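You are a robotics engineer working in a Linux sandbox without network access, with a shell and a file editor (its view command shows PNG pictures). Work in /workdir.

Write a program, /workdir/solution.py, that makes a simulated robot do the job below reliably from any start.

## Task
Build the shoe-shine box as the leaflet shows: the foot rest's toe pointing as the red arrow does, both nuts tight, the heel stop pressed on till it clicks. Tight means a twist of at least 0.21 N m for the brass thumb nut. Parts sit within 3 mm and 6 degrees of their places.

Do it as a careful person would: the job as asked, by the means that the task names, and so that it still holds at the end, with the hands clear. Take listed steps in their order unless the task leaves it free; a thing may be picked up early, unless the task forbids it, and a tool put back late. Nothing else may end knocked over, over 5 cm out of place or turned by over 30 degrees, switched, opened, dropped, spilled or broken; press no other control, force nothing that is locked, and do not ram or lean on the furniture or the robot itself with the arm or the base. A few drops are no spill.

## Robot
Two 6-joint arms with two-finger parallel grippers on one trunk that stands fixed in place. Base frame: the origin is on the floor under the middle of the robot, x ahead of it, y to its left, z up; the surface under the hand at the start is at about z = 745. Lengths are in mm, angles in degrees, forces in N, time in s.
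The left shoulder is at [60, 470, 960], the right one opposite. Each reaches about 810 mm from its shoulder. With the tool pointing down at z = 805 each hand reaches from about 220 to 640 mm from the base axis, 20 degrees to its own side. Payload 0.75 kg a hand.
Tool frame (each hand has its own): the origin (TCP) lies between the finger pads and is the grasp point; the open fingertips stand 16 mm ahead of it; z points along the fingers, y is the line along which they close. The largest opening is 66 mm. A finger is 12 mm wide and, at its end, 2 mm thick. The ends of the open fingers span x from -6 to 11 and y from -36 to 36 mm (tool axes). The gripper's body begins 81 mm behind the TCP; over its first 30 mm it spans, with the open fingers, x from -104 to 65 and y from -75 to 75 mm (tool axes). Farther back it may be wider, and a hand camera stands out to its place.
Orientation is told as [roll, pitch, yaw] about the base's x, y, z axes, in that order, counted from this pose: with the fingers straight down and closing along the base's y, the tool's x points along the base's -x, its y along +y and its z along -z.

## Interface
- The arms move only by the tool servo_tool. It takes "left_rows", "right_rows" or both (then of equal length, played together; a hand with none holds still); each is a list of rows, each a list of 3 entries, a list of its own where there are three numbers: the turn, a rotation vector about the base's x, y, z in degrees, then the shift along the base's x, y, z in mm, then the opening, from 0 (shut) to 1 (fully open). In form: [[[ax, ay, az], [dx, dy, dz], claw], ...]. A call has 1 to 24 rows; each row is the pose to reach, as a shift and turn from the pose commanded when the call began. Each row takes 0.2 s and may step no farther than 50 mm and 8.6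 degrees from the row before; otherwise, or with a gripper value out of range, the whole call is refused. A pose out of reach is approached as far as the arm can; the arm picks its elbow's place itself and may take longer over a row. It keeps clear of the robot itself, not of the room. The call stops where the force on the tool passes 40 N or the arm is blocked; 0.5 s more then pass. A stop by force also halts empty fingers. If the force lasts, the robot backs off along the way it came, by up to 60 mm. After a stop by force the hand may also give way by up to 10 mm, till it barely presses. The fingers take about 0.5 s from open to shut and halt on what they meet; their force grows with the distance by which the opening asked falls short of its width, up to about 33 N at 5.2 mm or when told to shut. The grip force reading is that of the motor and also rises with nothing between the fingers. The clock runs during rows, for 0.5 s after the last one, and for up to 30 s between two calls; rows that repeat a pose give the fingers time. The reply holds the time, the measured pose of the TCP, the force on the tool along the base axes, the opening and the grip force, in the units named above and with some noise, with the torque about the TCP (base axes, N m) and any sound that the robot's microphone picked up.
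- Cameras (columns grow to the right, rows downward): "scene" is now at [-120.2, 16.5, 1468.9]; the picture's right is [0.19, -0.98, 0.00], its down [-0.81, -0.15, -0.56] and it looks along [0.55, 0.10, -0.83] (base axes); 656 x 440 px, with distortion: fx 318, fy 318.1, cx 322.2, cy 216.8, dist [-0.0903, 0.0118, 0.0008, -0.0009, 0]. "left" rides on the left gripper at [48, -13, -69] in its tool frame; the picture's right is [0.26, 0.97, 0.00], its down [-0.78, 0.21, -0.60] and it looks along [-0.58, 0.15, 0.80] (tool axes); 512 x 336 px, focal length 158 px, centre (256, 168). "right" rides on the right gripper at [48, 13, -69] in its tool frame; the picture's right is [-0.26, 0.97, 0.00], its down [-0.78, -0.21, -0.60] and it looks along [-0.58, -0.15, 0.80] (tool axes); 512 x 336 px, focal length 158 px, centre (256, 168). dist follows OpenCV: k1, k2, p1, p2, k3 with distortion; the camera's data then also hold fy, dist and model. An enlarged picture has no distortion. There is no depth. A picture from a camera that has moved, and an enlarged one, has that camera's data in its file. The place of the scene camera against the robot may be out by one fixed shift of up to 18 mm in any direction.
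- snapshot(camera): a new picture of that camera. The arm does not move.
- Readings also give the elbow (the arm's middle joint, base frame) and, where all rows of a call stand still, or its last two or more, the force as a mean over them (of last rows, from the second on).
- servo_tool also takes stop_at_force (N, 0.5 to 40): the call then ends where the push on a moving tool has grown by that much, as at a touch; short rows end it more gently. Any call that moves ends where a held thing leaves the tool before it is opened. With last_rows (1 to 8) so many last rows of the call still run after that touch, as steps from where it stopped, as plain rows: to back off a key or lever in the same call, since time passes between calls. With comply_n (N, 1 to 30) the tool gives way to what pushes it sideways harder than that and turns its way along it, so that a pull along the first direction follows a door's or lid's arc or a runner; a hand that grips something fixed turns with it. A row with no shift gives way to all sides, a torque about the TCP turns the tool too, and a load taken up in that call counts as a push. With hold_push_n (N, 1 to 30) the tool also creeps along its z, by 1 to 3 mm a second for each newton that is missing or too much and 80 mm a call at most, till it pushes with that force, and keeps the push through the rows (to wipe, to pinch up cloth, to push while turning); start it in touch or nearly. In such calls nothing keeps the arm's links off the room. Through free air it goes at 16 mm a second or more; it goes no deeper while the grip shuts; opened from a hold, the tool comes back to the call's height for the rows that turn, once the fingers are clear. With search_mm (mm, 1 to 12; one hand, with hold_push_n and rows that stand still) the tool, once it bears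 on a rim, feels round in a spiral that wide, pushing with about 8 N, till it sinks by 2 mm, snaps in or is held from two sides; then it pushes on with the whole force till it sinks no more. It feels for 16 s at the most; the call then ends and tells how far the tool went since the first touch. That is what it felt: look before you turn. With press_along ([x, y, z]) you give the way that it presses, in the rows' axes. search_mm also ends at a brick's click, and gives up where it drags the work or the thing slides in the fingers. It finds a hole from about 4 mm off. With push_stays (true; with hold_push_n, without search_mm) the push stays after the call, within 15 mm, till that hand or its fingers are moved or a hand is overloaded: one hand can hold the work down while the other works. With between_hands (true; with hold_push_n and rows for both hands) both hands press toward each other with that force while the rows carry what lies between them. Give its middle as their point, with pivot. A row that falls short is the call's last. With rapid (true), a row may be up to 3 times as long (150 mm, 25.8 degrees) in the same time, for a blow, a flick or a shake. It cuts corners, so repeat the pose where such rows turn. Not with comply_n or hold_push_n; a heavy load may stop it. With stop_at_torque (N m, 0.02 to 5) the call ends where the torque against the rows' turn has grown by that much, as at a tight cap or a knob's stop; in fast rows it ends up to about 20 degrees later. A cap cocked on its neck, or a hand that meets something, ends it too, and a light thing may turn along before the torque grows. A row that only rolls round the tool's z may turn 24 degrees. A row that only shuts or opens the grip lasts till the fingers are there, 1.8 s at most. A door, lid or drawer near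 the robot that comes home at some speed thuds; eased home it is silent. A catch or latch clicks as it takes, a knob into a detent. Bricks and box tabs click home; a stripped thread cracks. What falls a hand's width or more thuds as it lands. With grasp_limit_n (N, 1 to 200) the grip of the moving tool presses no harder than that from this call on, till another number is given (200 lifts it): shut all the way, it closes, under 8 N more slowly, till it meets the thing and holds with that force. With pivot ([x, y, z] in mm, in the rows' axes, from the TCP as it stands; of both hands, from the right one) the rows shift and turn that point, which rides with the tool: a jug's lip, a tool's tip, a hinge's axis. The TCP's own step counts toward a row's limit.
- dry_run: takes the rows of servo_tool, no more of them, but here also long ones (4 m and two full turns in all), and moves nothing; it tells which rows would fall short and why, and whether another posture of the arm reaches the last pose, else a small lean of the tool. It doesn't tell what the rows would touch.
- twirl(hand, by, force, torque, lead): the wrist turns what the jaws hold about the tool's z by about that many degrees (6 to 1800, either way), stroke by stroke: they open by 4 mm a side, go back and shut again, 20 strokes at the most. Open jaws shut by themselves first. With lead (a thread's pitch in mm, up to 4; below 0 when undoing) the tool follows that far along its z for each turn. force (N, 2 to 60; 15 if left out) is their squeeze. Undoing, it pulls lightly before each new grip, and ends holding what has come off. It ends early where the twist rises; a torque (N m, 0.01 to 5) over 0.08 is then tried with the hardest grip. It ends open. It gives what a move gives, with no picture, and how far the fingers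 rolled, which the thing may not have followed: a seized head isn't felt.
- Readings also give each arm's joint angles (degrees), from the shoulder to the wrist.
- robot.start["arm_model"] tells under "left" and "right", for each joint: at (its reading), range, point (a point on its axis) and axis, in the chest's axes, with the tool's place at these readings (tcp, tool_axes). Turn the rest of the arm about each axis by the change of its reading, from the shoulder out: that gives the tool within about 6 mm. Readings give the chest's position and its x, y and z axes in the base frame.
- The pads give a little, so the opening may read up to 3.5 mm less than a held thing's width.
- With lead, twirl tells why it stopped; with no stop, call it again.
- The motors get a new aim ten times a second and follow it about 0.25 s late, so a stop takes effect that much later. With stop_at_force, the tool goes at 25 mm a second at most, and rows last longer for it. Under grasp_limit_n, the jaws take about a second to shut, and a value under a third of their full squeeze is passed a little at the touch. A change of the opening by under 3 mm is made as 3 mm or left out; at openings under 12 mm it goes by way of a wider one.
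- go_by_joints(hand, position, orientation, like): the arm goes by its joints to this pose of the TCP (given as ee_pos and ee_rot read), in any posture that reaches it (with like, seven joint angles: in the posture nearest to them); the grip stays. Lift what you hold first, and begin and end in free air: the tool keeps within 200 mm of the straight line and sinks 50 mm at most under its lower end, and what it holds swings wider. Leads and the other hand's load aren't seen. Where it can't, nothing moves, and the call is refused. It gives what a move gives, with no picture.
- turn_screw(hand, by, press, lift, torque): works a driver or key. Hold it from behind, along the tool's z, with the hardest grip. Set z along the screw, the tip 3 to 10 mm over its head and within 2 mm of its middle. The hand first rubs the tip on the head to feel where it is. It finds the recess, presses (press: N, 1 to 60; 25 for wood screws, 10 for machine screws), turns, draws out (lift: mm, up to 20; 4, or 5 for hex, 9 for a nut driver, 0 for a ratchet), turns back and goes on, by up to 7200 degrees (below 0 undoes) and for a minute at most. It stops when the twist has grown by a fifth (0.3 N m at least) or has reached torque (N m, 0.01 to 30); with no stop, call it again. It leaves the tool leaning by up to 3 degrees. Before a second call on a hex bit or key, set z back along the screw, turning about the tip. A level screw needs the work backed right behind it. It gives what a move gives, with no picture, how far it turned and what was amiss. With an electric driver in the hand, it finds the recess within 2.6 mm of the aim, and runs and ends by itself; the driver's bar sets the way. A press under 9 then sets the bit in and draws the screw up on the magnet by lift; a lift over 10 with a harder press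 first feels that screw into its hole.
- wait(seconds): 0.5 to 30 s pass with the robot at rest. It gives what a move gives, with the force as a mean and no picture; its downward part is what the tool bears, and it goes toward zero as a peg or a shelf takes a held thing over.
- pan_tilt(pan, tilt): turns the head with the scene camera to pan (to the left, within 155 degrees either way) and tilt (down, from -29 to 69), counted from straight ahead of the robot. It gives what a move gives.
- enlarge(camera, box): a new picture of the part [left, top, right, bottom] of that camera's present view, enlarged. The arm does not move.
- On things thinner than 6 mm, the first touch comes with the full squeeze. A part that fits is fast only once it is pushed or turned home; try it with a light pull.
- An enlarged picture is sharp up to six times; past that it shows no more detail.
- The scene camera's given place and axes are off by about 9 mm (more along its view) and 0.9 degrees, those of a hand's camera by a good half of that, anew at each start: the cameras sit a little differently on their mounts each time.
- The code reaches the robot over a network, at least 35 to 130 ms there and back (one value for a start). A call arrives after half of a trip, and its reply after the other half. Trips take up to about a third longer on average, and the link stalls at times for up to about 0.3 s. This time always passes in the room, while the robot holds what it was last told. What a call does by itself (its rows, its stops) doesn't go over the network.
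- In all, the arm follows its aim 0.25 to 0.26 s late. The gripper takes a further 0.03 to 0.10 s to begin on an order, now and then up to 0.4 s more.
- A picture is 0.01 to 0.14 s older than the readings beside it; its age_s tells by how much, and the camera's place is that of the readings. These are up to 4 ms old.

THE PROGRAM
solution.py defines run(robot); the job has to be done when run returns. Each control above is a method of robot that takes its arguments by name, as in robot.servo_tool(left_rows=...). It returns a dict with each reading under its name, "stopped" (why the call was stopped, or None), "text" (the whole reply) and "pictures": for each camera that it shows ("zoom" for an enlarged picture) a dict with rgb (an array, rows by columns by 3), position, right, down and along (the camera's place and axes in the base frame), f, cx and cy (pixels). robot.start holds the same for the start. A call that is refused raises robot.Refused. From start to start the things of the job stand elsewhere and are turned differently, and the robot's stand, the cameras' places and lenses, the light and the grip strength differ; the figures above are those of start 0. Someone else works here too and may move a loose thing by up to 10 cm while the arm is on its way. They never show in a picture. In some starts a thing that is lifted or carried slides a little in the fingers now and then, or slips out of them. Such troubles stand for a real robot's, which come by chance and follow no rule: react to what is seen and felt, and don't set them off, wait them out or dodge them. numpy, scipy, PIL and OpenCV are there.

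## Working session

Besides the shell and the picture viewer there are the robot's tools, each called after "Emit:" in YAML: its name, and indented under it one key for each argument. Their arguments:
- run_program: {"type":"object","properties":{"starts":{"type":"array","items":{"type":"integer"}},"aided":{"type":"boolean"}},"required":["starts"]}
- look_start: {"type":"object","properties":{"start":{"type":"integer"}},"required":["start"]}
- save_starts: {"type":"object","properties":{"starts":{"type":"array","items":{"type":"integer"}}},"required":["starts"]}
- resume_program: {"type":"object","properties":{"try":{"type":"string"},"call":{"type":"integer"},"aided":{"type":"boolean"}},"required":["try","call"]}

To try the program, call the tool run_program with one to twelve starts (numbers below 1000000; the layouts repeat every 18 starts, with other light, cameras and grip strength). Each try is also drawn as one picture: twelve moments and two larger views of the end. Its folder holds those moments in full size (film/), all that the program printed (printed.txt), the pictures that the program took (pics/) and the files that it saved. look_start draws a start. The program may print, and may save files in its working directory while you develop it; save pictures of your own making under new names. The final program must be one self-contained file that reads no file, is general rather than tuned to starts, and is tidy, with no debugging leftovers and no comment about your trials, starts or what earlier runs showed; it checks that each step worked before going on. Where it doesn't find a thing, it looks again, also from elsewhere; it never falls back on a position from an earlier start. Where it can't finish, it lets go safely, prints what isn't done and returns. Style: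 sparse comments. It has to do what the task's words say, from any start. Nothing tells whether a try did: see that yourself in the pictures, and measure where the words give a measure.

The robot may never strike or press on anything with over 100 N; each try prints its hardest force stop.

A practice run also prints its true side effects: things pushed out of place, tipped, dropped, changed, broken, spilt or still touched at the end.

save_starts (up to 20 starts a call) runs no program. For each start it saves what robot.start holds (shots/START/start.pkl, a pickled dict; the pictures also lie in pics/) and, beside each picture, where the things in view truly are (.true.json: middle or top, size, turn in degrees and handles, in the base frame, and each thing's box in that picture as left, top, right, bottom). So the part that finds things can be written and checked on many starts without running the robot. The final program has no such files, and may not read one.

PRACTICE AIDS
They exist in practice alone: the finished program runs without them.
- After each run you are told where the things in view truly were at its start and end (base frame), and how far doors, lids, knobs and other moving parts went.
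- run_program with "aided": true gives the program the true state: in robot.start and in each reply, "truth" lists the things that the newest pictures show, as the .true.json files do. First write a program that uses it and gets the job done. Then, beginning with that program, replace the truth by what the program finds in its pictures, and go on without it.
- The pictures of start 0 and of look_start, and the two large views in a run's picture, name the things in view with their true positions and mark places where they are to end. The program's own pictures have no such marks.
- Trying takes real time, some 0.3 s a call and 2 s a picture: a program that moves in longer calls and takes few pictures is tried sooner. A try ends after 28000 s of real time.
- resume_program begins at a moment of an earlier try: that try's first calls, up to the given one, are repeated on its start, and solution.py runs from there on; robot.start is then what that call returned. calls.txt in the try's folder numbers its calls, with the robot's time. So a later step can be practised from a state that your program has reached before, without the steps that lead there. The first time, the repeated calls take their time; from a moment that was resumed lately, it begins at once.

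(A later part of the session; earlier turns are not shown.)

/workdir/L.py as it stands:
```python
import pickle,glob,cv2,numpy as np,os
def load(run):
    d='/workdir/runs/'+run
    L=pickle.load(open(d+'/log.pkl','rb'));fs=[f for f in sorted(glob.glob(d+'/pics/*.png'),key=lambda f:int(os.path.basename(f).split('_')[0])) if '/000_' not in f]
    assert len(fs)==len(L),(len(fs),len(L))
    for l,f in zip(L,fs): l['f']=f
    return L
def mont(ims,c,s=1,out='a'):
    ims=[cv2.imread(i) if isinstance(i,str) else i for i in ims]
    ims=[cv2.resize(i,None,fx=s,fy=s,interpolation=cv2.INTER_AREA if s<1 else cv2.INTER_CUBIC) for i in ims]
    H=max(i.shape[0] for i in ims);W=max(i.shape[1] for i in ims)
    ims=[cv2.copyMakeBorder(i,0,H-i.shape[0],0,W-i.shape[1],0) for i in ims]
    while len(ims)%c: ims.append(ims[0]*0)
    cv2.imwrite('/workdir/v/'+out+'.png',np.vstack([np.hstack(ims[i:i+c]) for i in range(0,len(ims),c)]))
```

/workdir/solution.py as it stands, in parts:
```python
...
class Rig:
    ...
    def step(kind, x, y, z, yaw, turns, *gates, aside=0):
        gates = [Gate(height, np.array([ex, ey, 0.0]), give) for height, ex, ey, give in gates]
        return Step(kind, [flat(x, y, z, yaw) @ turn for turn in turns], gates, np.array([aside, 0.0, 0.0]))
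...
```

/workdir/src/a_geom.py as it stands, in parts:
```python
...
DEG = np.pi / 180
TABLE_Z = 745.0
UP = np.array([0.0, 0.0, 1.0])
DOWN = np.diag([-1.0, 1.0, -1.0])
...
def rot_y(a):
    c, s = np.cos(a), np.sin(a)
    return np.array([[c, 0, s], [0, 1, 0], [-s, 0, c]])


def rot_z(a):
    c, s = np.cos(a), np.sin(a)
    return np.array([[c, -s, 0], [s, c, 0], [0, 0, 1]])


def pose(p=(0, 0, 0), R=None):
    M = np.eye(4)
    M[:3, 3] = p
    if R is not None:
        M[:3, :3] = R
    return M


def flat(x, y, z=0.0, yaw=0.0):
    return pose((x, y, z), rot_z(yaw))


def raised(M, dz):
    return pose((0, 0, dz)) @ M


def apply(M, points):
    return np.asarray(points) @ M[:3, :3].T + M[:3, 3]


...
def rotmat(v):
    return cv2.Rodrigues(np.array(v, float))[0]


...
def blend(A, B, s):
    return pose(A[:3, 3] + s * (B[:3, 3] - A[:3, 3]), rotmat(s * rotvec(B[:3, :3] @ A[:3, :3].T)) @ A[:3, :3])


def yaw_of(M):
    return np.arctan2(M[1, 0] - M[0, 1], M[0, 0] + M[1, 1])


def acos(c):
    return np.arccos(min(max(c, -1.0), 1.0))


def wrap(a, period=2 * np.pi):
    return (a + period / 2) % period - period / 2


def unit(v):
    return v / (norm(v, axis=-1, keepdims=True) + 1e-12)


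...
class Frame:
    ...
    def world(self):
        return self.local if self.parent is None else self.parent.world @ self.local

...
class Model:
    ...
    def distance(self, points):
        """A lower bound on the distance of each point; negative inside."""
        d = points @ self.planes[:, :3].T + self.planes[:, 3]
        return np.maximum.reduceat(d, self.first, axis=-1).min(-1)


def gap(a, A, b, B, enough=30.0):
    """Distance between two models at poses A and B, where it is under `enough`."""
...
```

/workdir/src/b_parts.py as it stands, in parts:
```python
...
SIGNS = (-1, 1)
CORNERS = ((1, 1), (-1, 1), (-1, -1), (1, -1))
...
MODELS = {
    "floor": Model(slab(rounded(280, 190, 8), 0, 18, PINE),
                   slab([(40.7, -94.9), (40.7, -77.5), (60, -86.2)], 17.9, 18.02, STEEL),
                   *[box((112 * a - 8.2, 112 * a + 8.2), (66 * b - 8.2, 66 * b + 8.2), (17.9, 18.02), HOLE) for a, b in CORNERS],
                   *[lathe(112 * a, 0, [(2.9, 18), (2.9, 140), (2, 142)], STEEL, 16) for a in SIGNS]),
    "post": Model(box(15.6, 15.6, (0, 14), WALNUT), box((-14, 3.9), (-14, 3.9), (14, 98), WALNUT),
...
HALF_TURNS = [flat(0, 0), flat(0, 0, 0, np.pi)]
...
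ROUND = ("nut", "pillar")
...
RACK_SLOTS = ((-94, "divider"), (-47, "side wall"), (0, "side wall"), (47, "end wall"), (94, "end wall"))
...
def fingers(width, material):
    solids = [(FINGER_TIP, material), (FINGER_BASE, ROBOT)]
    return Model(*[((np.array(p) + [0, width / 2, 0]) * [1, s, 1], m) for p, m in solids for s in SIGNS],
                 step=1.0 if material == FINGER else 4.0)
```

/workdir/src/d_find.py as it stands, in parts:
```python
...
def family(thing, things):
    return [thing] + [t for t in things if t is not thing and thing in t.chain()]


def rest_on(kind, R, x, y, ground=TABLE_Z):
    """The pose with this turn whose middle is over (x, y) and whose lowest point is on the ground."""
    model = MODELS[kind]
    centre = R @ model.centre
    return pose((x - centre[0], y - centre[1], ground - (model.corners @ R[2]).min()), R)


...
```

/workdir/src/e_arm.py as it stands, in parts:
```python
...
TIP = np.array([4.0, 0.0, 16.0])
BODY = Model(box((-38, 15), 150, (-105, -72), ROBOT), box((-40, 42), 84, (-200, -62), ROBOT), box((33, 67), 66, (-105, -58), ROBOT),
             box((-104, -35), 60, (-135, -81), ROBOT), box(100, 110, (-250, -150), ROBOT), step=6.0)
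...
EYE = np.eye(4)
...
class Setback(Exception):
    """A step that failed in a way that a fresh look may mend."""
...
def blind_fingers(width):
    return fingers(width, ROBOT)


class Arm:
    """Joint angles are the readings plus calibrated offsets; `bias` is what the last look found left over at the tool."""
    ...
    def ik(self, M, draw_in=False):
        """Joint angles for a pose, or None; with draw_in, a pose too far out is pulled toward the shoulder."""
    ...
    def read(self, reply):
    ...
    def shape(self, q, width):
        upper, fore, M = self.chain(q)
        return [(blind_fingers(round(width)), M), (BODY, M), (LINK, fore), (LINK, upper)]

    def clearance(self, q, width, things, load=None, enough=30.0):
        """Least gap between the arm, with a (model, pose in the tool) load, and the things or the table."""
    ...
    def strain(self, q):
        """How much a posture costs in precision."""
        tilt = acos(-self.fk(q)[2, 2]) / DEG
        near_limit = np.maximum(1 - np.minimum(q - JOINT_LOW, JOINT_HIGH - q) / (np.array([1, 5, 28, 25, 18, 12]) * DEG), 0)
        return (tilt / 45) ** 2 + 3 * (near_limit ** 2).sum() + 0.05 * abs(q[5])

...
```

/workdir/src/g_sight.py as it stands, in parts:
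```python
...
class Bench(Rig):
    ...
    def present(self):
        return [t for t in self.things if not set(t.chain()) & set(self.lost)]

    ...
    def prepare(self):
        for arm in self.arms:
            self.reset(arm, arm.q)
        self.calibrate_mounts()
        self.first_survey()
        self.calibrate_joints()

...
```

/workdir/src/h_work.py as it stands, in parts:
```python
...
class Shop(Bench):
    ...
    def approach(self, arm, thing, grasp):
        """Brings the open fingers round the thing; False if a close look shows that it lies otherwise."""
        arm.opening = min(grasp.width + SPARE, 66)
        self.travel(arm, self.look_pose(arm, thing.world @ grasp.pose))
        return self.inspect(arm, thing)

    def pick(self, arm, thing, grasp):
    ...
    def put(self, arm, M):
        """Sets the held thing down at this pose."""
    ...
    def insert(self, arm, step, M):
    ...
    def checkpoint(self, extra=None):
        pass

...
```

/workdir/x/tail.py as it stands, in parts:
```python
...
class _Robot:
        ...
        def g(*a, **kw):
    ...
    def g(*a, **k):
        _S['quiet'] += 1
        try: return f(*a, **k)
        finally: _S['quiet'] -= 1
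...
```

```bash
cd /workdir; cat > src/f_plan.py <<'E'


# ---------------------------------------------------------------- planning

Grasp = namedtuple("Grasp", "pose width cost fine")
Gate = namedtuple("Gate", "height end give")
Move = namedtuple("Move", "cost arm grasp target")
PAD = np.array([4.0, 0.0, 12.0])
HOVER, SPARE = 9.0, 13.0
WALLS = ("side wall", "end wall", "divider")


class Step:
    """One part's place in the floor's frame.

    A gate is a height at which the part meets its mates, with one of its two ends and how far the mates give.
    """

    def __init__(self, kind, place, turns, *gates, aside=0):
        self.kind, self.poses, self.aside, self.part = kind, [place @ turn for turn in turns], flat(aside, 0), None
        self.gates = [Gate(height, np.array([x, y, 0.0]), give) for height, x, y, give in gates]
        self.side = 1 if kind in WALLS + ("post",) else -1


def leaflet_steps():
    any_turn = [flat(0, 0, 0, a * DEG) for a in range(0, 360, 30)]
    return [[Step("post", flat(112 * a, 66 * b, 4, k * np.pi / 2), [EYE], (14, 0, 0, 0)) for k, (a, b) in enumerate(CORNERS)],
            [Step("side wall", flat(0, 73.5 * s, 18), HALF_TURNS, (84, 104, 0, 1.5)) for s in SIGNS],
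            [Step("end wall", flat(119.5 * s, 0, 18, np.pi / 2), HALF_TURNS, (84, 58, 0, 1.2), aside=11 * s) for s in SIGNS],
            [Step("divider", flat(0, 0, 18, np.pi / 2), HALF_TURNS, (55, 70, 0, 1.2), (18, 73, 0, 0))],
            [Step("rail", flat(112 * s, 0, 102), HALF_TURNS, (40, 0, 0, 0), (12, 0, 66, 0)) for s in SIGNS],
            [Step("bridge", flat(0, 0, 116), HALF_TURNS, (26, 112, 0, 0))],
            [Step("nut", flat(112 * s, 0, 130), any_turn, (12, 0, 0, 0)) for s in SIGNS],
            [Step("pillar", flat(45 * s, 0, 130), any_turn, (11, 0, 0, 0)) for s in SIGNS],
            [Step("foot rest", flat(0, 0, 164), [EYE], (11, 45, 0, 0))],
            [Step("heel stop", flat(-77, 0, 177), HALF_TURNS, (9, 0, 0, 0))]]


def grasps_at(pad, point, azimuth, width, tilts, cost=0.0, fine=True):
    """Tool poses in a part's frame that close along a level line; only `fine` ones are used to fit the part."""
    for tilt, roll in itertools.product(tilts, (0, np.pi)):
        R = rot_z(azimuth * DEG) @ rot_y(tilt * DEG) @ DOWN @ rot_z(roll)
        yield Grasp(pose(point - R @ pad, R), width, cost, fine)


@functools.lru_cache(None)
def grasps(kind):
    some, many, circle, sides = range(-36, 37, 6), [*range(-110, 111, 10), -55, 55], range(0, 180, 15), range(0, 360, 90)
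    sets = {
        "post": [((0, 0, z), a, 28, many, c) for z, c in ((78, 0), (86, 0.3), (58, 0.5)) for a in (0, 90)]
        + [((0, 0, 107), a, 8, (45, 52, 57, 62), 1.5, False) for a in range(0, 360, 10)]
        + [((0, 0, z), a + off, 28 + 0.38 * abs(off), (70, 90, 110), 1 + abs(off) / 12, False)
           for z in (30, 58, 78) for a in sides for off in (-22, -12, 12, 22)]
        + [(rot_z(a * DEG) @ (shallow, 0, z), a, 28, range(60, 121, 15), 0.8 + shallow / 10, False)
           for z in (22, 32, 44, 80) for a in sides for shallow in (0, 7)],
        "side wall": [((x * s, 0, 41), 0, 6, some, c) for x, c in ((11, 0), (35, 1.5)) for s in SIGNS],
        "end wall": [((x * s, 0, z), 0, 6, some, (x / 36) ** 2 + (z - 69) / 10) for x in (16, 22, 28, 34) for z in (69, 75) for s in SIGNS],
        "divider": [((x, 0, 42), 0, 6, some, abs(x) / 25) for x in (-25, 0, 25)],
        "rail": [((0, y, 8.5), 90, 28, some, abs(y) / 30, abs(y) < 30) for y in (-68, -45, -20, 0, 20, 45, 68)],
        "bridge": [((x, 0, 8.5), 0, 40, some, abs(x) / 25, abs(x) < 30) for x in (-75, -18, 0, 18, 75)],
        "foot rest": [((x, 0, 8), 0, 51 + 0.126 * (x + 20), some, abs(x - 5) / 25, abs(x) < 30) for x in (-40, -15, 5, 25)],
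        "nut": [((0, 0, 7.5), a, 29, (0,)) for a in circle] + [((0, 0, 10), a, 29, (-35, -25, -15, 15, 25, 35), 0, False) for a in circle],
        "pillar": [((0, 0, 28), a, 28, range(-48, 49, 12)) for a in circle],
        "heel stop": [((0, 0, 10), a, w, tilts, (a == 0) / 3, tilts is not some) for a, w in ((90, 17.8), (0, 37.6)) for tilts in ((0,), some)]}
    model, pad = MODELS[kind], PAD * [kind != "nut", 1, 1]
    return [g for s in sets[kind] for g in grasps_at(pad, *s)
            if gap(BODY, g.pose, model, EYE, 9) > 8 and gap(blind_fingers(round(g.width + SPARE)), g.pose, model, EYE, 3) > 2]


def backed(M, distance):
    """The tool drawn upward within the plane of its fingers."""
    return pose(distance * unit(UP - M[2, 1] * M[:3, 1])) @ M


def levelled(R):
    """The nearest turn with one of its axes plumb."""
    k = np.argmax(abs(R[2]))
    axis = R[:, k] * np.sign(R[2, k])
    return rotmat(unit(np.cross(axis, UP)) * acos(axis[2])) @ R


def heading(arm, point):
    return np.arctan2(*(point - arm.shoulder)[1::-1])


def cheapest(moves):
    return sorted((m for m in moves if m.cost < np.inf), key=lambda m: m.cost)


def effort(arm, M, rise):
    """Strain of working at a tool pose and `rise` above it."""
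    if M[2, 2] < -0.25:
        low = arm.ik(M)
        high = None if low is None else arm.ik(raised(M, rise))
        if high is not None:
            return max(arm.strain(low), arm.strain(high))
    return np.inf


def roomy(arm, M, grasp, things, least=2.0):
    """Whether the opened hand can come to this grasp and leave it."""
    postures = (arm.ik(backed(M, d), d > 0) for d in (0, 14, 30, 50))
    return all(q is not None and arm.clearance(q, min(grasp.width + SPARE, 66), things, None, least + 1) > least for q in postures)


def picks(arms, thing, things):
    """The grasps that are in reach and free, the easiest first."""
    others, rise = [t for t in things if t is not thing], 20 if thing.kind in WALLS else 8
    moves = cheapest(Move(g.cost + 0.6 * effort(arm, thing.world @ g.pose, rise), arm, g, None) for arm in arms for g in grasps(thing.kind))
    return [m for m in moves[:260] if roomy(m.arm, thing.world @ m.grasp.pose, m.grasp, others)]


def fittings(moves, floor, steps):
    """Each pick carried on to each open place."""
    return cheapest(Move(m.cost + 0.7 * (m.arm.side != step.side) + 1.5 * effort(m.arm, floor @ M @ m.grasp.pose, step.gates[0].height + HOVER),
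                         m.arm, m.grasp, (step, M)) for m in moves if m.grasp.fine for step in steps for M in step.poses)


def direct_move(moves, thing, floor, steps, things):
    others = [t for t in things if t is not thing]
    return next((m for m in fittings(moves, floor, steps) if roomy(m.arm, floor @ m.target[1] @ m.grasp.pose, m.grasp, others, 1.0)), None)


def takers(arms, kind, floor, steps, upright):
    """Grasps that lead on from a resting part, with what is then left to do as their cost."""
    ends = fittings([Move(g.cost, arm, g, None) for arm in arms for g in grasps(kind)], floor, steps)
    best = []
    for arm in arms:
        own = cheapest({id(m.grasp): m for m in ends[::-1] if m.arm is arm and (upright or m.grasp.pose[2, 2] > -0.87)}.values())
        best += own[:24] if upright else own[:36]
    worker = next(arm for arm in arms if arm.side == steps[0].side)
    if kind == "post":
        return best + [Move(3.0, worker, g, None) for g in grasps(kind) if not upright and g.cost == 0 and abs(g.pose[2, 2] + 0.7) < 0.08]
    return best + [Move(2.2 + g.cost, worker, g, None) for g in grasps(kind) if not g.fine][::3]


def free_spots(table, taken):
    """Spots on the bare table, and the room around each."""
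    spots = np.array([p for p in itertools.product(range(250, 700, 25), range(-550, 680, 25)) if cv2.pointPolygonTest(table, p, True) > 50])
    for model, M in taken:
        spots = spots[model.distance(apply(inv(M), np.c_[spots, np.full(len(spots), TABLE_Z + 3)])) > 0]
    room = cKDTree(np.vstack([apply(M, model.cloud) for model, M in taken])[:, :2]).query(spots)[0]
    return spots[room > 34], room[room > 34]


def staged_move(arms, moves, thing, floor, steps, things, table, keep_off):
    """One of the picks, carried on to a free spot on the table from which the part is fitted most easily."""
    others, kind, source = [t for t in things if t is not thing], thing.kind, thing.world
    taken = [(t.model, t.world) for t in others] + [(MODELS["floor"], M) for M in keep_off]
    rests = [np.eye(3)] + [levelled(source[:3, :3])] * (source[2, 2] < 0.9)
    moves = moves[:8] + moves[8::len(moves) // (8 if len(rests) == 1 else 40) + 1]
    spots, room = free_spots(table, taken)
    if not moves or not len(spots):
        return None
    giver = norm(spots - moves[0].arm.shoulder[:2], axis=1)
    taker = norm(spots - next(arm for arm in arms if arm.side == steps[0].side).shoulder[:2], axis=1)
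    away, roominess = norm(spots - source[:2, 3], axis=1), np.minimum(room, 60 + thing.model.radius / 2)
    ranks = [abs(taker - 450) / 4 + away / 10, abs(giver - 590) / 2 + away / 20, np.maximum(np.maximum(giver, taker), 550) / 2 + away / 4]
    chosen, options = [], []
    for n, rank in enumerate(ranks):
        for k in np.argsort(rank - roominess):
            if len(chosen) < 6 * (n + 1) and all(norm(spots[k] - spots[j]) > 40 for j in chosen):
                chosen.append(k)
    for rest in rests:
        later = takers(arms, kind, floor, steps, rest is rests[0])
        for k, yaw in itertools.product(chosen, range(0, 360, 15 if kind not in ROUND else 45)):
            M = rest_on(kind, rot_z(yaw * DEG) @ rest, *spots[k])
            if room[k] > thing.model.radius + 18 or all(gap(thing.model, M, model, W, 19) > 18 for model, W in taken):
                puts = cheapest(m._replace(cost=m.cost + 0.6 * effort(m.arm, M @ m.grasp.pose, 8)) for m in moves)[:2]
                takes = puts and cheapest(m._replace(cost=m.cost + 0.6 * effort(m.arm, M @ m.grasp.pose, 8)) for m in later)[:3]
                crowding = (max(90 - room[k], 0) / 60) ** 2 + away[k] / 1000
                options += [(a.cost + b.cost + crowding, M, (a, b)) for a in puts for b in takes]
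                options += [(a.cost + 8 + taker[k] / 200 + crowding, M, (a,)) for a in puts[:1]]
    for cost, M, pair in sorted(options, key=lambda o: o[0]):
        if all(roomy(m.arm, M @ m.grasp.pose, m.grasp, others) for m in pair):
            return Move(cost, pair[0].arm, pair[0].grasp, M)
    return None


def rake_move(arms, thing, things):
    """A stroke of the shut fingers that draws a low part nearer: the grasp is its first pose, the target its last."""
    others, model, strokes = [t for t in things if t is not thing], thing.model, []
    longest = np.eye(3)[np.argmax(model.high - model.low)] * (model.high - model.low).max()
    for arm, share, swing in itertools.product(arms, (-0.35, 0.35), (0, -30, 30)):
        point = apply(thing.world, model.centre + share * longest) * [1, 1, 0] + (TABLE_Z + 5) * UP
        out = rot_z(heading(arm, point) + swing * DEG)[:, 0]
        crossed = [t for t in others if gap(model, pose(-50 * out) @ thing.world, t.model, t.world, 3) < 2]
        for behind, tilt in itertools.product(range(20, 70, 6), range(0, 64, 7)):
            R = rot_z(heading(arm, point)) @ rot_y(-tilt * DEG) @ DOWN
            A, B = (pose(point + d * out - R @ TIP, R) for d in (behind, -65))
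            postures = [arm.ik(M) for M in (A, raised(A, 30), blend(A, B, 0.5), B)]
            if all(q is not None and arm.clearance(q, 0, others, None, 2) > 1 for q in postures) and gap(blind_fingers(0), A, model, thing.world) > 5:
                cost = arm.strain(postures[0]) + abs(swing) / 30 + sum(1 if t.model.radius < 30 else 9 for t in crossed)
                strokes.append(Move(cost, arm, Grasp(inv(thing.world) @ A, -SPARE, 0, False), inv(thing.world) @ B))
                break
    return min(strokes, key=lambda m: m.cost, default=None)


def rod_grasp(arm, floor, end, tilt, swing, roll):
    p = apply(floor, (112 * end, 0, 118))
    R = rot_z(heading(arm, p) + swing * DEG) @ rot_y(-tilt * DEG) @ DOWN @ rot_z(roll * DEG)
    return pose(p - R @ PAD, R)


def rod_holds(arms, poses, ends, fitted):
    """A hold on its rod for each arm that lasts through these poses of the floor, with the postures."""
    ranked = []
    for arm, end in zip(arms, ends):
        holds = [(end, *h) for h in itertools.product(range(0, 60, 6), (0, -25, 25, -70, 70), (0, 180))]
        costs = [max(effort(arm, rod_grasp(arm, M, *h), 15) for M in (poses[0], poses[len(poses) // 2], poses[-1])) for h in holds]
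        ranked.append([(c, h) for c, h in sorted(zip(costs, holds))[:30] if c < 4.5 and all(
            gap(blind_fingers(26), inv(M) @ rod_grasp(arm, M, *h), t.model, t.local, 4) > 3 for t in fitted for M in (poses[0], poses[-1]))][:12])
    for (_, left), (_, right) in sorted(itertools.product(*ranked), key=lambda pair: pair[0][0] + pair[1][0]):
        postures = [[arm.ik(rod_grasp(arm, M, *h)) for arm, h in zip(arms, (left, right))] for M in poses]
        if all(q is not None for qs in postures for q in qs) and all(
                gap(*a, *b, 21) > 20 for qs in postures[::2] for a in arms[0].shape(qs[0], 66)[:3] for b in arms[1].shape(qs[1], 66)[:3]):
            return (left, right), postures
    return None


def stretch(arm, floor):
    """How far the arm has to reach to the farthest wall."""
    return norm(apply(floor, [(119, 0, 0), (-119, 0, 0), (0, 73, 0), (0, -73, 0)])[:, :2] - arm.shoulder[:2], axis=1).max()


def floor_move(arms, worker, floor, things):
    """How to carry the floor by its rods to where the worker reaches it well: legs of (poses, holds), and what is in the way."""
    fixed = [t for t in things if t.kind in ("rack", "leaflet")]
    parts = [t for t in things if t.parent is None and t is not floor and t not in fixed]
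    model, start = floor.model, floor.world
    before = {t: gap(model, start, t.model, t.world, 15) for t in fixed + parts}

    def touched(poses, among, margin):
        return [t for t in among if before[t] < 2 and t in parts
                or any(gap(model, M, t.model, t.world, 15) < min(margin, before[t] - 1.5) for M in poses)]

    sites = []
    for x, y, turn, way in itertools.product(range(302, 440, 12), range(0, 190, 10), (0, -8, 8, -15, 15, -22, 22), SIGNS):
        M = flat(x, y * worker.side, TABLE_Z, (90 * way + turn) * DEG)
        swing, far = abs(wrap(yaw_of(M) - yaw_of(start))), stretch(worker, M)
        if apply(M, model.body)[:, 0].min() > 198 and swing < 115 * DEG and far < 604:
            sites.append(((max(far - 532, 0) / 25) ** 2 + x / 50 + y / 150 + (turn / 12) ** 2 + swing, M))
    sites = itertools.islice(((c, M) for c, M in sorted(sites, key=lambda s: s[0])
                              if all(gap(model, M, t.model, t.world, 12) > 11 for t in fixed)), 12)
    ways = []
    for cost, M in sites:
        for dx, dy, share in [(0, 0, 0.5)] + list(itertools.product((-50, 0), (-120, -60, 0), (0, 0.5, 1))):
            via = pose((start[:3, 3] + M[:3, 3]) / 2 + (dx, dy, 0), blend(start, M, share)[:3, :3])
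            poses = [blend(A, B, k / 8) for A, B in ((start, via), (via, M)) for k in range(1, 9)]
            if min(apply(P, model.body)[:, 0].min() for P in poses) > 196 and not touched(poses, fixed, 10):
                in_way = touched(poses[1::2], parts, 14)
                ways.append((cost + len(in_way) + np.hypot(dx, dy) / 200 + abs(share - 0.5) / 2, [start] + poses))
                if not in_way or len(ways) % 4 == 0:
                    break
    for _, poses in sorted(ways, key=lambda w: w[0]):
        ends = [np.sign(poses[-1][1, 0]) * arm.side for arm in arms]
        for cuts in ((0, 16), (0, 8, 16), (0, 3, 9, 16)):
            legs = [(poses[a:b + 1], rod_holds(arms, poses[a:b + 1], ends, family(floor, things)[1:])) for a, b in zip(cuts, cuts[1:])]
            if all(holds for _, holds in legs):
                brushed = [t for t in parts if any(arm.clearance(q, 40, [t], None, 13) < 12
                                                   for _, holds in legs for qs in holds[1][::2] for arm, q in zip(arms, qs))]
                return [(leg, holds[0]) for leg, holds in legs], list(dict.fromkeys(touched(poses, parts, 14) + brushed))
    return None
E
cat > src/i_job.py <<'E'


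# ---------------------------------------------------------------- the job

SITES = {side: flat(302, 110 * side, TABLE_Z, np.pi / 2) for side in SIGNS}


class Job(Shop):

    def __init__(self, robot):
        super().__init__(robot)
        self.steps, self.site = leaflet_steps(), None

    def open_steps(self, kind=None):
        """What is left of the leaflet's first unfinished step, or of the step for this kind."""
        groups = ([step for step in group if step.part is None and kind in (None, step.kind)] for group in self.steps)
        return next((group for group in groups if group), [])

    def staging(self, thing, moves, keep_off=()):
        steps = self.open_steps(thing.kind)
        site = SITES[steps[0].side] @ HALF_TURNS[yaw_of(self.floor.world) < 0]
        floor = self.floor.world if self.site == steps[0].side else site
        keep_off = list(keep_off) + [M for side, M in SITES.items() if side < (self.site or 2)]
        return staged_move(self.arms, moves, thing, floor, steps, self.present(), self.table, keep_off)

    def shift(self, thing, move):
        """Makes a planned move: to a place in the box or to a spot on the table."""
        if move.arm.held or self.approach(move.arm, thing, move.grasp):
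            if not move.arm.held:
                self.pick(move.arm, thing, move.grasp)
            if isinstance(move.target, tuple):
                self.insert(move.arm, *move.target)
            else:
                self.put(move.arm, move.target)

    def bring_floor(self, worker):
        if stretch(worker, self.floor.world) > 550:
            plan = floor_move(self.arms, worker, self.floor, self.present())
            if plan is None:
                raise Setback("the box can't be brought within reach")
            legs, in_way = plan
            for thing in in_way:
                move = self.staging(thing, picks(self.arms, thing, self.present()), [M for poses, _ in legs for M in poses[::2]])
                if move:
                    return self.shift(thing, move)
            for poses, holds in legs:
                self.carry(poses, holds)
            if in_way:
                self.resurvey()
        self.site = worker.side

    def place_one(self, steps):
        """Fits the handiest part, or first brings it to a better place."""
        things, floor, fitted = self.present(), self.floor.world, [step.part for group in self.steps for step in group]
        parts = [t for t in things if t.kind == steps[0].kind and t not in fitted]
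        if not parts:
            raise Setback("a %s is not to be found" % steps[0].kind)
        parts = [t for t in parts if t.parent is self.floor] or parts
        options = {t: picks(self.arms, t, things) for t in parts}
        direct = [(m, t) for t in parts for m in [direct_move(options[t], t, floor, steps, things)] if m]
        move, thing = min(direct, key=lambda o: o[0].cost, default=(None, None))
        if steps[0].kind not in WALLS and (move is None or move.cost > 1.5):
            for t in [thing] if move else sorted(parts, key=lambda t: options[t][0].cost if options[t] else np.inf):
                staged = self.staging(t, options[t])
                if staged and (move is None or staged.cost + 0.3 < move.cost):
                    return self.shift(t, staged)
        if move:
            return self.shift(thing, move)
        for thing in parts:
            stroke = rake_move(self.arms, thing, things)
            if stroke:
                return self.rake(thing, stroke)
        raise Setback("a %s can't be taken" % steps[0].kind)

    def go_on_with(self, arm):
        """Plans anew for a part that is still in the hand."""
        thing = arm.held
        moves = [Move(0, arm, Grasp(inv(thing.local), arm.held_width, 0, arm.fine), None)]
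        steps = self.open_steps()
        move = thing.kind == steps[0].kind and self.site == steps[0].side and direct_move(moves, thing, self.floor.world, steps, self.present())
        if thing.kind not in WALLS and (not move or arm.tries > 1):
            move = self.staging(thing, moves)
        if not move:
            raise Setback("there is no place for the %s" % thing.kind)
        arm.tries += 1
        self.shift(thing, move)

    def advance(self):
        steps = self.open_steps()
        for arm in self.arms:
            if arm.held:
                return self.go_on_with(arm)
        if self.site != steps[0].side:
            return self.bring_floor(self.arms[steps[0].side < 0])
        self.place_one(steps)

    def build(self):
        if not self.things:
            self.prepare()
        setbacks, trouble = 0, False
        for _ in range(120):
            if not self.open_steps() or setbacks > 6:
                break
            try:
                if trouble:
                    self.recover()
                    trouble = False
                self.checkpoint()
                self.advance()
            except Setback as setback:
                print("Setback:", setback)
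                setbacks, trouble = setbacks + 1, True


def run(robot):
    Job(robot).build()
E
cat > t19.py <<'E'
exec(open('x/dv2.py').read())
W=pickle.load(open('x/worlds.pkl','rb'))
def tl(M): return acos(-M[2,2])/DEG
class Dry(Job):
    def __init__(s,k):
        s.arms=[Arm('left'),Arm('right')];s.steps,s.site,s.lost=leaflet_steps(),None,[];T=s.things=[Frame(M,kind=kk) for kk,M in W[k][0]];s.table=W[k][1];s.o=str(k)
        rack=[t for t in T if t.kind=='rack'][0];s.floor=[t for t in T if t.kind=='floor'][0];T+=[Frame(flat(x,0,6,np.pi/2),rack,kind=kk) for x,kk in RACK_SLOTS]
    def shift(s,t,m):
        if isinstance(m.target,tuple):
            st,M=m.target
            if m.cost>.6: s.o+=' %s%s%.1f/%d'%(t.kind[:2],m.arm.name[0].upper(),m.cost,tl(s.floor.world@M@m.grasp.pose))
            t.parent,t.local,st.part=s.floor,M,t
        else: s.o+=' [%s%s %.1f t%d (%d,%d)%s]'%(t.kind[:2],m.arm.name[0].upper(),m.cost,tl(t.world@m.grasp.pose),*m.target[:2,3],'' if m.target[2,2]>.9 else 'lie');t.local=m.target
    def carry(s,poses,holds): F=s.floor.local=poses[-1];s.o+=' F(%d,%d,%d)%s |'%(*F[:2,3],yaw_of(F)/DEG,[h[1] for h in holds])
    def rake(s,t,m):
        A,B=t.world@m.grasp.pose,t.world@m.target;s.o+=' rake%s %.1f t%d %s'%(t.kind,m.cost,tl(A),A[:2,3].round());p=apply(inv(t.world),apply(A,TIP));t.local=t.local@flat(0,-np.sign(p[1])*40)@flat(0,0,0,np.sign(p[1]*p[0])*.7)@flat(0,np.sign(p[1])*40)
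    def resurvey(s): s.o+=' BLOCKED'
    def recover(s): raise KeyError
for k in map(int,sys.argv[1:]):
    t0=time.time();d=Dry(k)
    try: d.build()
    except KeyError: d.o+=' FAIL'
    print(d.o,'%.0fs'%(time.time()-t0),flush=True)
E
export OMP_NUM_THREADS=1 OPENBLAS_NUM_THREADS=1; sed -i 's/HALF_TURNS\[yaw_of(self.floor.world) < 0\]/HALF_TURNS[int(yaw_of(self.floor.world) < 0)]/' src/i_job.py; sed -i 's/\[levelled(source\[:3, :3\])\] \* (source\[2, 2\] < 0.9)/[levelled(source[:3, :3])] * int(source[2, 2] < 0.9)/' src/f_plan.py
(timeout 560 python3 t19.py 0 1 2 3 4 5 6 7 8 > /tmp/a.txt 2>&1 &  timeout 560 python3 t19.py 9 10 11 12 13 14 15 16 17 > /tmp/b.txt 2>&1; wait); cat /tmp/a.txt /tmp/b.txt | cut -c1-700
```

```text
0 [poL 0.3 t0 (300,350)] F(302,110,90)[30, 0] | poL1.2/29 [brR 0.2 t0 (525,-150)] [nuR 0.2 t0 (275,-325)] F(302,-110,90)[0, 0] | foR1.4/29 19s
1 [piR 0.4 t0 (300,-325)] [poL 2.6 t18 (663,585)lie] F(302,110,-90)[0, 24] | [poL 1.4 t39 (600,600)] [brR 0.2 t5 (525,-100)] [nuR 0.3 t0 (550,-400)] F(302,-110,-90)[0, 0] | 27s
2 F(302,80,-90)[18, 18] | [poL 1.3 t40 (600,550)] [poL 4.1 t57 (650,550)] [piR 0.2 t0 (325,-400)] [brR 0.1 t0 (525,-125)] F(302,-110,-90)[0, 0] | [nuR 0.6 t24 (275,-325)] 21s
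3 [nuR 0.4 t0 (350,-325)] F(302,130,-90)[6, 42] | [poL 1.3 t39 (550,250)] [poL 2.8 t55 (450,675)] [poL 2.2 t0 (538,596)lie] [poL 1.4 t39 (525,650)] [piR 0.2 t0 (275,-375)] [nuR 0.6 t14 (550,-325)] F(302,-110,-90)[0, 0] | raR1.1/29 brR1.0/24 28s
4 F(302,110,-90)[18, 18] | [poL 3.2 t44 (600,600)] [nuR 0.3 t0 (325,-450)] F(302,-110,-90)[0, 0] | piR1.4/36 foR0.7/24 15s
5 [poL 0.2 t0 (325,350)] F(465,71,155)[6, 54] | F(390,93,125)[0, 36] | F(302,120,90)[0, 12] | poL1.2/29 [piR 0.3 t0 (350,-375)] [nuR 0.3 t0 (275,-325)] F(302,-110,90)[0, 0] | foR1.0/29 20s
Setback: the box can't be brought within reach
6 FAIL 1s
Setback: a post can't be taken
7 F(302,150,-90)[0, 36] | [poL 1.3 t39 (575,650)] [poL 4.2 t56 (550,250)] FAIL 6s
8 F(302,110,90)[0, 42] | [poL 1.3 t39 (550,200)] [poL 2.4 t54 (575,625)] enL1.0/6 [piR 0.2 t0 (475,-300)] [nuR 0.2 t0 (350,-375)] [nuR 0.3 t0 (275,-325)] F(302,-110,90)[0, 0] | raR0.7/24 raR1.1/29 brR0.9/24 foR1.0/29 21s
9 F(302,40,-90)[12, 12] | [poL 1.6 t40 (625,500)] [poL 1.8 t49 (625,500)] [poL 4.3 t56 (550,50)] enL1.0/24 [brR 0.1 t0 (500,-200)] [nuR 0.2 t0 (325,-475)] F(302,-110,-90)[0, 0] | 21s
10 [nuR 0.5 t0 (300,-325)] F(302,110,-90)[0, 12] | poL1.0/29 poL1.0/29 [poL 1.8 t49 (500,125)] [poL 4.2 t56 (550,175)] [brR 0.2 t5 (525,-100)] [heR 0.4 t0 (425,-425)] F(302,-110,-90)[0, 0] | [raR 1.1 t36 (650,-425)] 23s
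Setback: the box can't be brought within reach
11 FAIL 1s
12 [poL 0.2 t0 (300,350)] [poL 2.7 t25 (553,520)lie] [nuR 0.4 t0 (475,-250)] F(302,100,-90)[6, 18] | poL1.1/29 [poL 1.4 t40 (500,150)] [poL 1.5 t34 (550,575)] F(302,-110,-90)[0, 0] | foR0.8/24 [heR 0.6 t24 (600,-450)] 31s
13 [brR 0.6 t17 (425,-350)] [nuR 0.6 t0 (600,-325)] F(302,100,-90)[0, 18] | [poL 0.3 t9 (550,150)] [heR 0.4 t0 (475,-75)] F(302,-110,-90)[0, 0] | raR1.6/36 [nuL 3.6 t35 (475,25)] [nuR 1.1 t14 (450,-375)] 21s
14 [poL 1.3 t36 (525,575)] F(302,110,-90)[0, 12] | [poL 1.3 t39 (625,550)] [poL 3.5 t51 (500,150)] [nuR 0.2 t0 (275,-325)] F(302,-110,-90)[0, 0] | 20s
15 [poL 0.3 t0 (300,350)] F(314,110,98)[12, 54] | [poL 3.5 t51 (600,550)] [brR 0.1 t0 (525,-150)] [heR 0.3 t0 (325,-375)] [nuR 0.3 t0 (400,-325)] F(302,-110,90)[6, 0] | foR1.0/24 23s
16 F(302,110,-90)[0, 42] | poL0.8/19 [poL 1.5 t34 (600,625)] [piR 0.3 t0 (325,-400)] [foR 0.1 t0 (502,-223)] [nuR 0.4 t0 (275,-325)] F(302,-110,-90)[0, 0] | [brR 3.7 t24 (600,-300)] 21s
17 F(302,90,-90)[12, 0] | poL0.8/19 poL1.0/29 [piR 0.2 t0 (275,-375)] [brR 0.2 t0 (525,-125)] F(302,-110,-90)[0, 0] | [raR 2.7 t36 (550,-400)] [nuR 0.7 t25 (350,-325)] [heR 0.5 t18 (600,-425)] 18s
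```

```bash
cd /workdir; export OMP_NUM_THREADS=1 OPENBLAS_NUM_THREADS=1; sed -i 's/itertools.product((-50, 0), (-120, -60, 0), (0, 0.5, 1))/itertools.product((-50, 0, -115), (-60, -120, 0), (0, 0.5, 1))/' src/f_plan.py
cat > t29.py <<'E'
exec(open('x/dv2.py').read())
W=pickle.load(open('x/worlds.pkl','rb'));arms=[Arm('left'),Arm('right')];arm=arms[0]
T=[Frame(M,kind=k) for k,M in W[7][0]];rack=[t for t in T if t.kind=='rack'][0];T+=[Frame(flat(x,0,6,np.pi/2),rack,kind=kk) for x,kk in RACK_SLOTS]
t=[t for t in T if t.kind=='post' and t.world[2,2]<.5][0];others=[o for o in T if o is not t and o.kind!='floor']
print(inv(rack.world)@t.world)
R=[]
for g in grasps('post'):
    M=t.world@g.pose
    if effort(arm,M,8)<9:
        c=[min((arm.clearance(q,g.width+SPARE,[o],None,9),o.kind) for o in others for q in [arm.ik(backed(M,d),True) for d in(0,14,30,50)])]
        R.append((round(c[0][0],1),c[0][1],apply(g.pose,PAD).round().tolist(),round(acos(-M[2,2])/DEG),round(g.cost+.6*effort(arm,M,8),1)))
for r in sorted(R)[::-1][:10]: print(r)
print(len(R))
E
python3 t29.py; python3 t19.py 6 11
```

```text
[[   0.     -0.36   -0.93  104.99]
 [   0.     -0.93    0.36 -102.69]
 [  -1.     -0.      0.     19.99]
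 [   0.      0.      0.      1.  ]]
6 [poL 0.3 t0 (325,350)] F(302,110,-90)[18, 12] | [poL 3.6 t60 (625,500)] [poL 3.5 t51 (625,500)] [nuR 0.2 t0 (300,-375)] [nuR 0.2 t0 (475,-125)] F(302,-110,-90)[0, 0] | 20s
Setback: a rail can't be taken
11 [poL 0.4 t0 (325,425)] [poL 0.4 t0 (450,525)] [nuR 0.3 t0 (275,-325)] F(302,180,-90)[18, 6] | poL1.2/29 [poL 1.4 t39 (500,100)] [piR 0.3 t0 (475,-125)] F(302,-110,-90)[6, 6] | FAIL 20sTraceback (most recent call last):
  File "/workdir/t29.py", line 10, in <module>
    c=[min((arm.clearance(q,g.width+SPARE,[o],None,9),o.kind) for o in others for q in [arm.ik(backed(M,d),True) for d in(0,14,30,50)])]
       ~~~^^^^^^^^^^^^^^^^^^^^^^^^^^^^^^^^^^^^^^^^^^^^^^^^^^^^^^^^^^^^^^^^^^^^^^^^^^^^^^^^^^^^^^^^^^^^^^^^^^^^^^^^^^^^^^^^^^^^^^^^^^^^^
  File "/workdir/t29.py", line 10, in <genexpr>
    c=[min((arm.clearance(q,g.width+SPARE,[o],None,9),o.kind) for o in others for q in [arm.ik(backed(M,d),True) for d in(0,14,30,50)])]
            ~~~~~~~~~~~~~^^^^^^^^^^^^^^^^^^^^^^^^^^^^
  File "/workdir/src/e_arm.py", line 131, in clearance
    shape = self.shape(q, width)[:3]
            ~~~~~~~~~~^^^^^^^^^^
  File "/workdir/src/e_arm.py", line 126, in shape
    upper, fore, M = self.chain(q)
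                     ~~~~~~~~~~^^^
  File "/workdir/src/e_arm.py", line 42, in chain
    R0 = rot_z(q[0])
               ~^^^
TypeError: 'NoneType' object is not subscriptable
```

```bash
cd /workdir; export OMP_NUM_THREADS=1 OPENBLAS_NUM_THREADS=1; sed -i 's/for d in(0,14,30,50)\])\]/for d in(0,14,30,50)] if q is not None)]/' t29.py; cat >> t29.py <<'E'
T=[Frame(M,kind=k) for k,M in W[11][0]];t=[t for t in T if t.kind=='rail' and t.world[0,3]>700][0];others=[o for o in T if o is not t and o.kind in('heel stop','leaflet')];arm=arms[1];model=t.model
for share in(-.35,.35):
    point = apply(t.world, model.centre + share * np.array([0,160,0])) * [1, 1, 0] + (TABLE_Z + 5) * UP;out = rot_z(heading(arm, point))[:, 0]
    for behind,tilt in itertools.product((26,32,38),(35,42,49,56)):
        R = rot_z(heading(arm, point)) @ rot_y(-tilt * DEG) @ DOWN
        A, B = (pose(point + d * out - R @ TIP, R) for d in (behind, -65))
        ps = [arm.ik(M) for M in (A, raised(A, 30), blend(A, B, 0.5), B)]
        print(share,behind,tilt,[None if q is None else round(float(arm.clearance(q,0,others,None,9)),1) for q in ps],round(gap(blind_fingers(0), A, model, t.world),1))
E
python3 t29.py
```

```text
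[[   0.     -0.36   -0.93  104.99]
 [   0.     -0.93    0.36 -102.69]
 [  -1.     -0.      0.     19.99]
 [   0.      0.      0.      1.  ]]
(np.float64(0.7), 'rack', [0.0, 0.0, 30.0], 22, np.float64(3.0))
(np.float64(-3.0), 'end wall', [0.0, 0.0, 30.0], 12, np.float64(2.0))
(np.float64(-5.4), 'side wall', [0.0, 0.0, 86.0], 20, np.float64(0.4))
(np.float64(-5.6), 'side wall', [0.0, 0.0, 78.0], 23, np.float64(2.2))
(np.float64(-5.6), 'end wall', [0.0, 0.0, 30.0], 23, np.float64(2.2))
(np.float64(-6.2), 'end wall', [0.0, 0.0, 80.0], 15, np.float64(2.5))
(np.float64(-6.2), 'end wall', [-7.0, 0.0, 80.0], 15, np.float64(3.3))
(np.float64(-6.3), 'side wall', [0.0, 0.0, 78.0], 29, np.float64(3.2))
(np.float64(-6.3), 'end wall', [-7.0, 0.0, 44.0], 15, np.float64(1.6))
(np.float64(-6.4), 'side wall', [0.0, 0.0, 107.0], 28, np.float64(2.6))
191
-0.35 26 35 [None, None, 2.3, 2.3] -3.1
-0.35 26 42 [None, None, 1.8, 1.8] -3.6
-0.35 26 49 [None, 9.0, None, None] -4.0
-0.35 26 56 [None, 9.0, None, None] -5.9
-0.35 32 35 [None, None, 2.3, 2.3] -0.2
-0.35 32 42 [None, None, 1.8, 1.8] -2.3
-0.35 32 49 [None, None, 1.4, None] -3.2
-0.35 32 56 [None, 9.0, None, None] -5.3
-0.35 38 35 [None, None, 2.3, 2.3] 2.7
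-0.35 38 42 [None, None, 1.8, 1.8] 0.4
-0.35 38 49 [None, None, 1.4, None] -1.5
-0.35 38 56 [None, 9.0, None, None] -3.1
0.35 26 35 [None, 9.0, 2.3, 2.3] -3.0
0.35 26 42 [-2.7, 9.0, 1.8, None] -3.0
0.35 26 49 [-10.8, 9.0, None, None] -3.6
0.35 26 56 [None, None, None, None] -5.9
0.35 32 35 [None, None, 2.3, 2.3] 0.3
0.35 32 42 [-2.7, 9.0, 1.8, None] -1.4
0.35 32 49 [-11.3, 9.0, None, None] -2.9
0.35 32 56 [None, None, None, None] -4.3
0.35 38 35 [None, None, 2.3, 2.3] 3.5
0.35 38 42 [None, 9.0, 1.8, None] 1.1
0.35 38 49 [-12.1, 9.0, None, None] -1.1
0.35 38 56 [None, None, None, None] -2.9
```

```bash
cd /workdir; export OMP_NUM_THREADS=1 OPENBLAS_NUM_THREADS=1; cat > x/ed.py <<'E'
def sub(f,a,b,n=1):
    f='/workdir/'+(f if '/' in f else 'src/'+f+'.py');s=open(f).read(); assert a in s,(f,a); open(f,'w').write(s.replace(a,b,n))
def cut(f,a,b,new):
    f='/workdir/'+(f if '/' in f else 'src/'+f+'.py');s=open(f).read();i=s.index(a);j=s.index(b,i+1) if b else len(s);open(f,'w').write(s[:i]+new+s[j:])
E
python3 - <<'E'
exec(open('/workdir/x/ed.py').read())
sub('f_plan','"pose width cost fine"','"pose width opening cost fine"')
sub('f_plan','R), width, cost, fine)','R), width, min(width + SPARE, 66), cost, fine)')
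sub('f_plan','blind_fingers(round(g.width + SPARE))','blind_fingers(round(g.opening))')
sub('f_plan','min(grasp.width + SPARE, 66), things, None, least + 1)','grasp.opening, things, None, max(least, 0) + 1)')
cut('f_plan','    return [m for m in moves[:260]','\n\ndef fittings','''    for narrower, least in ((0, 2), (5, 0.5), (6, -2.5)):
        tight = (m._replace(grasp=m.grasp._replace(opening=m.grasp.opening - narrower)) for m in moves[:260])
        free = [m for m in tight if roomy(m.arm, thing.world @ m.grasp.pose, m.grasp, others, least)]
        if free:
            break
    return free
''')
cut('f_plan','    for arm, share, swing in itertools','    return min(strokes','''    for arm, share, swing in itertools.product(arms, (-0.42, 0.42), (0, -30, 30)):
        point = apply(thing.world, model.centre + share * longest) * [1, 1, 0] + (TABLE_Z + 7) * UP
        out = rot_z(heading(arm, point) + swing * DEG)[:, 0]
        crossed = [t for t in others if gap(model, pose(-50 * out) @ thing.world, t.model, t.world, 3) < 2]
        for tilt, behind in itertools.product(range(0, 48, 3), range(20, 60, 3)):
            turns = [rot_z(heading(arm, point)) @ rot_y(-a * DEG) @ DOWN for a in (tilt, 0.75 * tilt)]
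            A, B = (pose(point + d * out - R @ TIP, R) for d, R in zip((behind, -65), turns))
            postures = [arm.ik(M) for M in (A, raised(A, 20), blend(A, B, 0.5), B)]
            if all(q is not None for q in postures) and gap(blind_fingers(0), A, model, thing.world) > 6 - tilt / 9 and all(
                    arm.clearance(q, 0, others, None, 2) > 1 for q in postures):
                cost = arm.strain(postures[0]) + abs(swing) / 30 + sum(1 if t.model.radius < 30 else 9 for t in crossed)
                strokes.append(Move(cost, arm, Grasp(inv(thing.world) @ A, 0, 0, 0, False), inv(thing.world) @ B))
                break
''')
sub('i_job','Grasp(inv(thing.local), arm.held_width, 0, arm.fine)','arm.grasp._replace(pose=inv(thing.local), cost=0)')
E
python3 t19.py 7 & python3 t19.py 11; wait
```

```text
Setback: a post can't be taken
7 F(302,150,-90)[0, 36] | [poL 1.3 t39 (575,650)] [poL 4.2 t56 (550,250)] FAIL 15s
Setback: a rail can't be taken
11 [poL 0.4 t0 (325,425)] [poL 0.4 t0 (450,525)] [nuR 0.3 t0 (275,-325)] F(302,180,-90)[18, 6] | poL1.2/29 [poL 1.4 t39 (500,100)] [piR 0.3 t0 (475,-125)] F(302,-110,-90)[6, 6] | FAIL 39s
```

```bash
cd /workdir; export OMP_NUM_THREADS=1 OPENBLAS_NUM_THREADS=1; cat > t29.py <<'E'
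exec(open('x/dv2.py').read())
W=pickle.load(open('x/worlds.pkl','rb'));arms=[Arm('left'),Arm('right')];arm=arms[0]
T=[Frame(M,kind=k) for k,M in W[7][0] if k!='floor'];rack=[t for t in T if t.kind=='rack'][0];T+=[Frame(flat(x,0,6,np.pi/2),rack,kind=kk) for x,kk in RACK_SLOTS]
t=[t for t in T if t.kind=='post' and t.world[2,2]<.5][0];others=[o for o in T if o is not t and o.kind!='floor']
print([(round(m.cost,1),m.grasp.opening) for m in picks(arms,t,T)])
R=[]
for g in grasps('post'):
    M=t.world@g.pose
    if effort(arm,M,8)<9:
        qs=[arm.ik(backed(M,d),True) for d in(0,14,30,50)]
        c=min((arm.clearance(q,g.opening-5,[o],None,9),o.kind) for o in others for q in qs if q is not None)
        R.append((round(float(c[0]),1),c[1],apply(g.pose,PAD).round().tolist(),round(acos(-M[2,2])/DEG),[q is None for q in qs],np.round(qs[0]/DEG).tolist()))
for r in sorted(R)[::-1][:6]: print(r)
T=[Frame(M,kind=k) for k,M in W[11][0]];t=[t for t in T if t.kind=='rail' and t.world[0,3]>700][0];others=[o for o in T if o is not t and o.kind in('heel stop','leaflet')];arm=arms[1];model=t.model
print(t.world,[o.world[:3,3] for o in others])
for share in(-.42,.42):
    point = apply(t.world, model.centre + share * np.array([0,160,0])) * [1, 1, 0] + (TABLE_Z + 7) * UP;out = rot_z(heading(arm, point))[:, 0];print(norm((point-arm.shoulder)[:2]))
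    for behind,tilt in itertools.product((26,32,38),(36,39,42,45)):
        R = rot_z(heading(arm, point)) @ rot_y(-tilt * DEG) @ DOWN
        A = pose(point + behind * out - R @ TIP, R)
        ps = [arm.ik(M) for M in (A, raised(A, 20))]
        if ps[0] is not None: print(share,behind,tilt,[None if q is None else round(float(arm.clearance(q,0,others,None,9)),1) for q in ps],round(gap(blind_fingers(0), A, model, t.world),1),np.round(ps[0]/DEG))
E
python3 t29.py
```

```text
[(np.float64(3.0), 44.36)]
(1.6, 'rack', [0.0, 0.0, 30.0], 22, [False, False, False, False], [-20.0, 57.0, 55.0, 24.0, 69.0, -7.0])
(-1.6, 'end wall', [0.0, 0.0, 30.0], 12, [False, False, False, False], [-16.0, 57.0, 53.0, 13.0, 69.0, 1.0])
(-5.2, 'side wall', [0.0, 0.0, 86.0], 20, [False, False, False, False], [-9.0, 36.0, 97.0, -9.0, 28.0, 20.0])
(-5.4, 'end wall', [-7.0, 0.0, 80.0], 15, [False, False, False, True], [-9.0, 37.0, 92.0, -5.0, 36.0, -164.0])
(-5.7, 'side wall', [0.0, 0.0, 86.0], 20, [False, False, False, False], [-9.0, 35.0, 99.0, -10.0, 27.0, -160.0])
(-5.8, 'side wall', [0.0, 0.0, 80.0], 15, [False, False, False, True], [-9.0, 38.0, 92.0, -5.0, 35.0, -164.0])
[[  -0.97   -0.24   -0.    763.37]
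 [   0.24   -0.97   -0.   -465.83]
 [  -0.     -0.      1.    745.  ]
 [   0.      0.      0.      1.  ]] [array([ 686.66, -484.74,  745.  ]), array([737.85, -14.56, 745.09])]
723.0465286886093
689.7288300269978
0.42 26 39 [4.0, 9.0] -1.9 [-5. 67. 42.  0. 32. -0.]
0.42 26 42 [-1.0, 9.0] -2.5 [-5. 65. 47.  0. 25. -0.]
0.42 26 45 [-5.7, 9.0] -2.6 [-5. 64. 52. -0. 19.  0.]
0.42 32 42 [-0.7, 9.0] 0.1 [-5. 67. 43. -0. 27.  0.]
0.42 32 45 [-5.6, 9.0] -0.8 [-5. 66. 48. -0. 21.  0.]
0.42 38 45 [-4.0, 9.0] 2.0 [-5. 67. 45. -0. 23.  0.]
```

```bash
cd /workdir; export OMP_NUM_THREADS=1 OPENBLAS_NUM_THREADS=1; python3 - <<'E'
exec(open('/workdir/x/ed.py').read())
sub('f_plan','''[((0, 0, z), a + off, 28 + 0.38 * abs(off), (70, 90, 110), 1 + abs(off) / 12, False)
           for z in (30, 58, 78)''','''[(rot_z((a + off) * DEG) @ (4, 0, z), a + off, 28 + 0.3 * abs(off), (70, 90, 110), 1 + abs(off) / 12, False)
           for z in (22, 32, 58, 78)''')
sub('f_plan','> 6 - tilt / 9','> 5 - tilt / 6')
sub('f_plan','range(20, 60, 3)','range(20, 60, 2)')
E
python3 t19.py 7 & python3 t19.py 11; wait
```

```text
11 [poL 0.4 t0 (325,425)] [poL 0.4 t0 (450,525)] [nuR 0.3 t0 (275,-325)] F(302,180,-90)[18, 6] | poL1.2/29 [poL 1.4 t39 (500,100)] [piR 0.3 t0 (475,-125)] F(302,-110,-90)[6, 6] | rakerail 4.2 t39 [ 770. -533.] [raR 1.4 t36 (575,-450)] [heR 0.3 t12 (600,-475)] 50s
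7 F(302,150,-90)[0, 36] | [poL 1.3 t39 (575,650)] [poL 4.2 t56 (550,250)] [poL 5.3 t22 (608,120)lie] [poL 1.5 t34 (550,175)] [piR 0.4 t0 (425,-325)] [nuR 0.6 t14 (550,-375)] [heR 0.4 t0 (325,-400)] F(302,-110,-90)[0, 0] | [raR 1.5 t36 (575,-275)] [nuR 0.4 t15 (300,-325)] [piR 1.7 t48 (575,-275)] 51s
```

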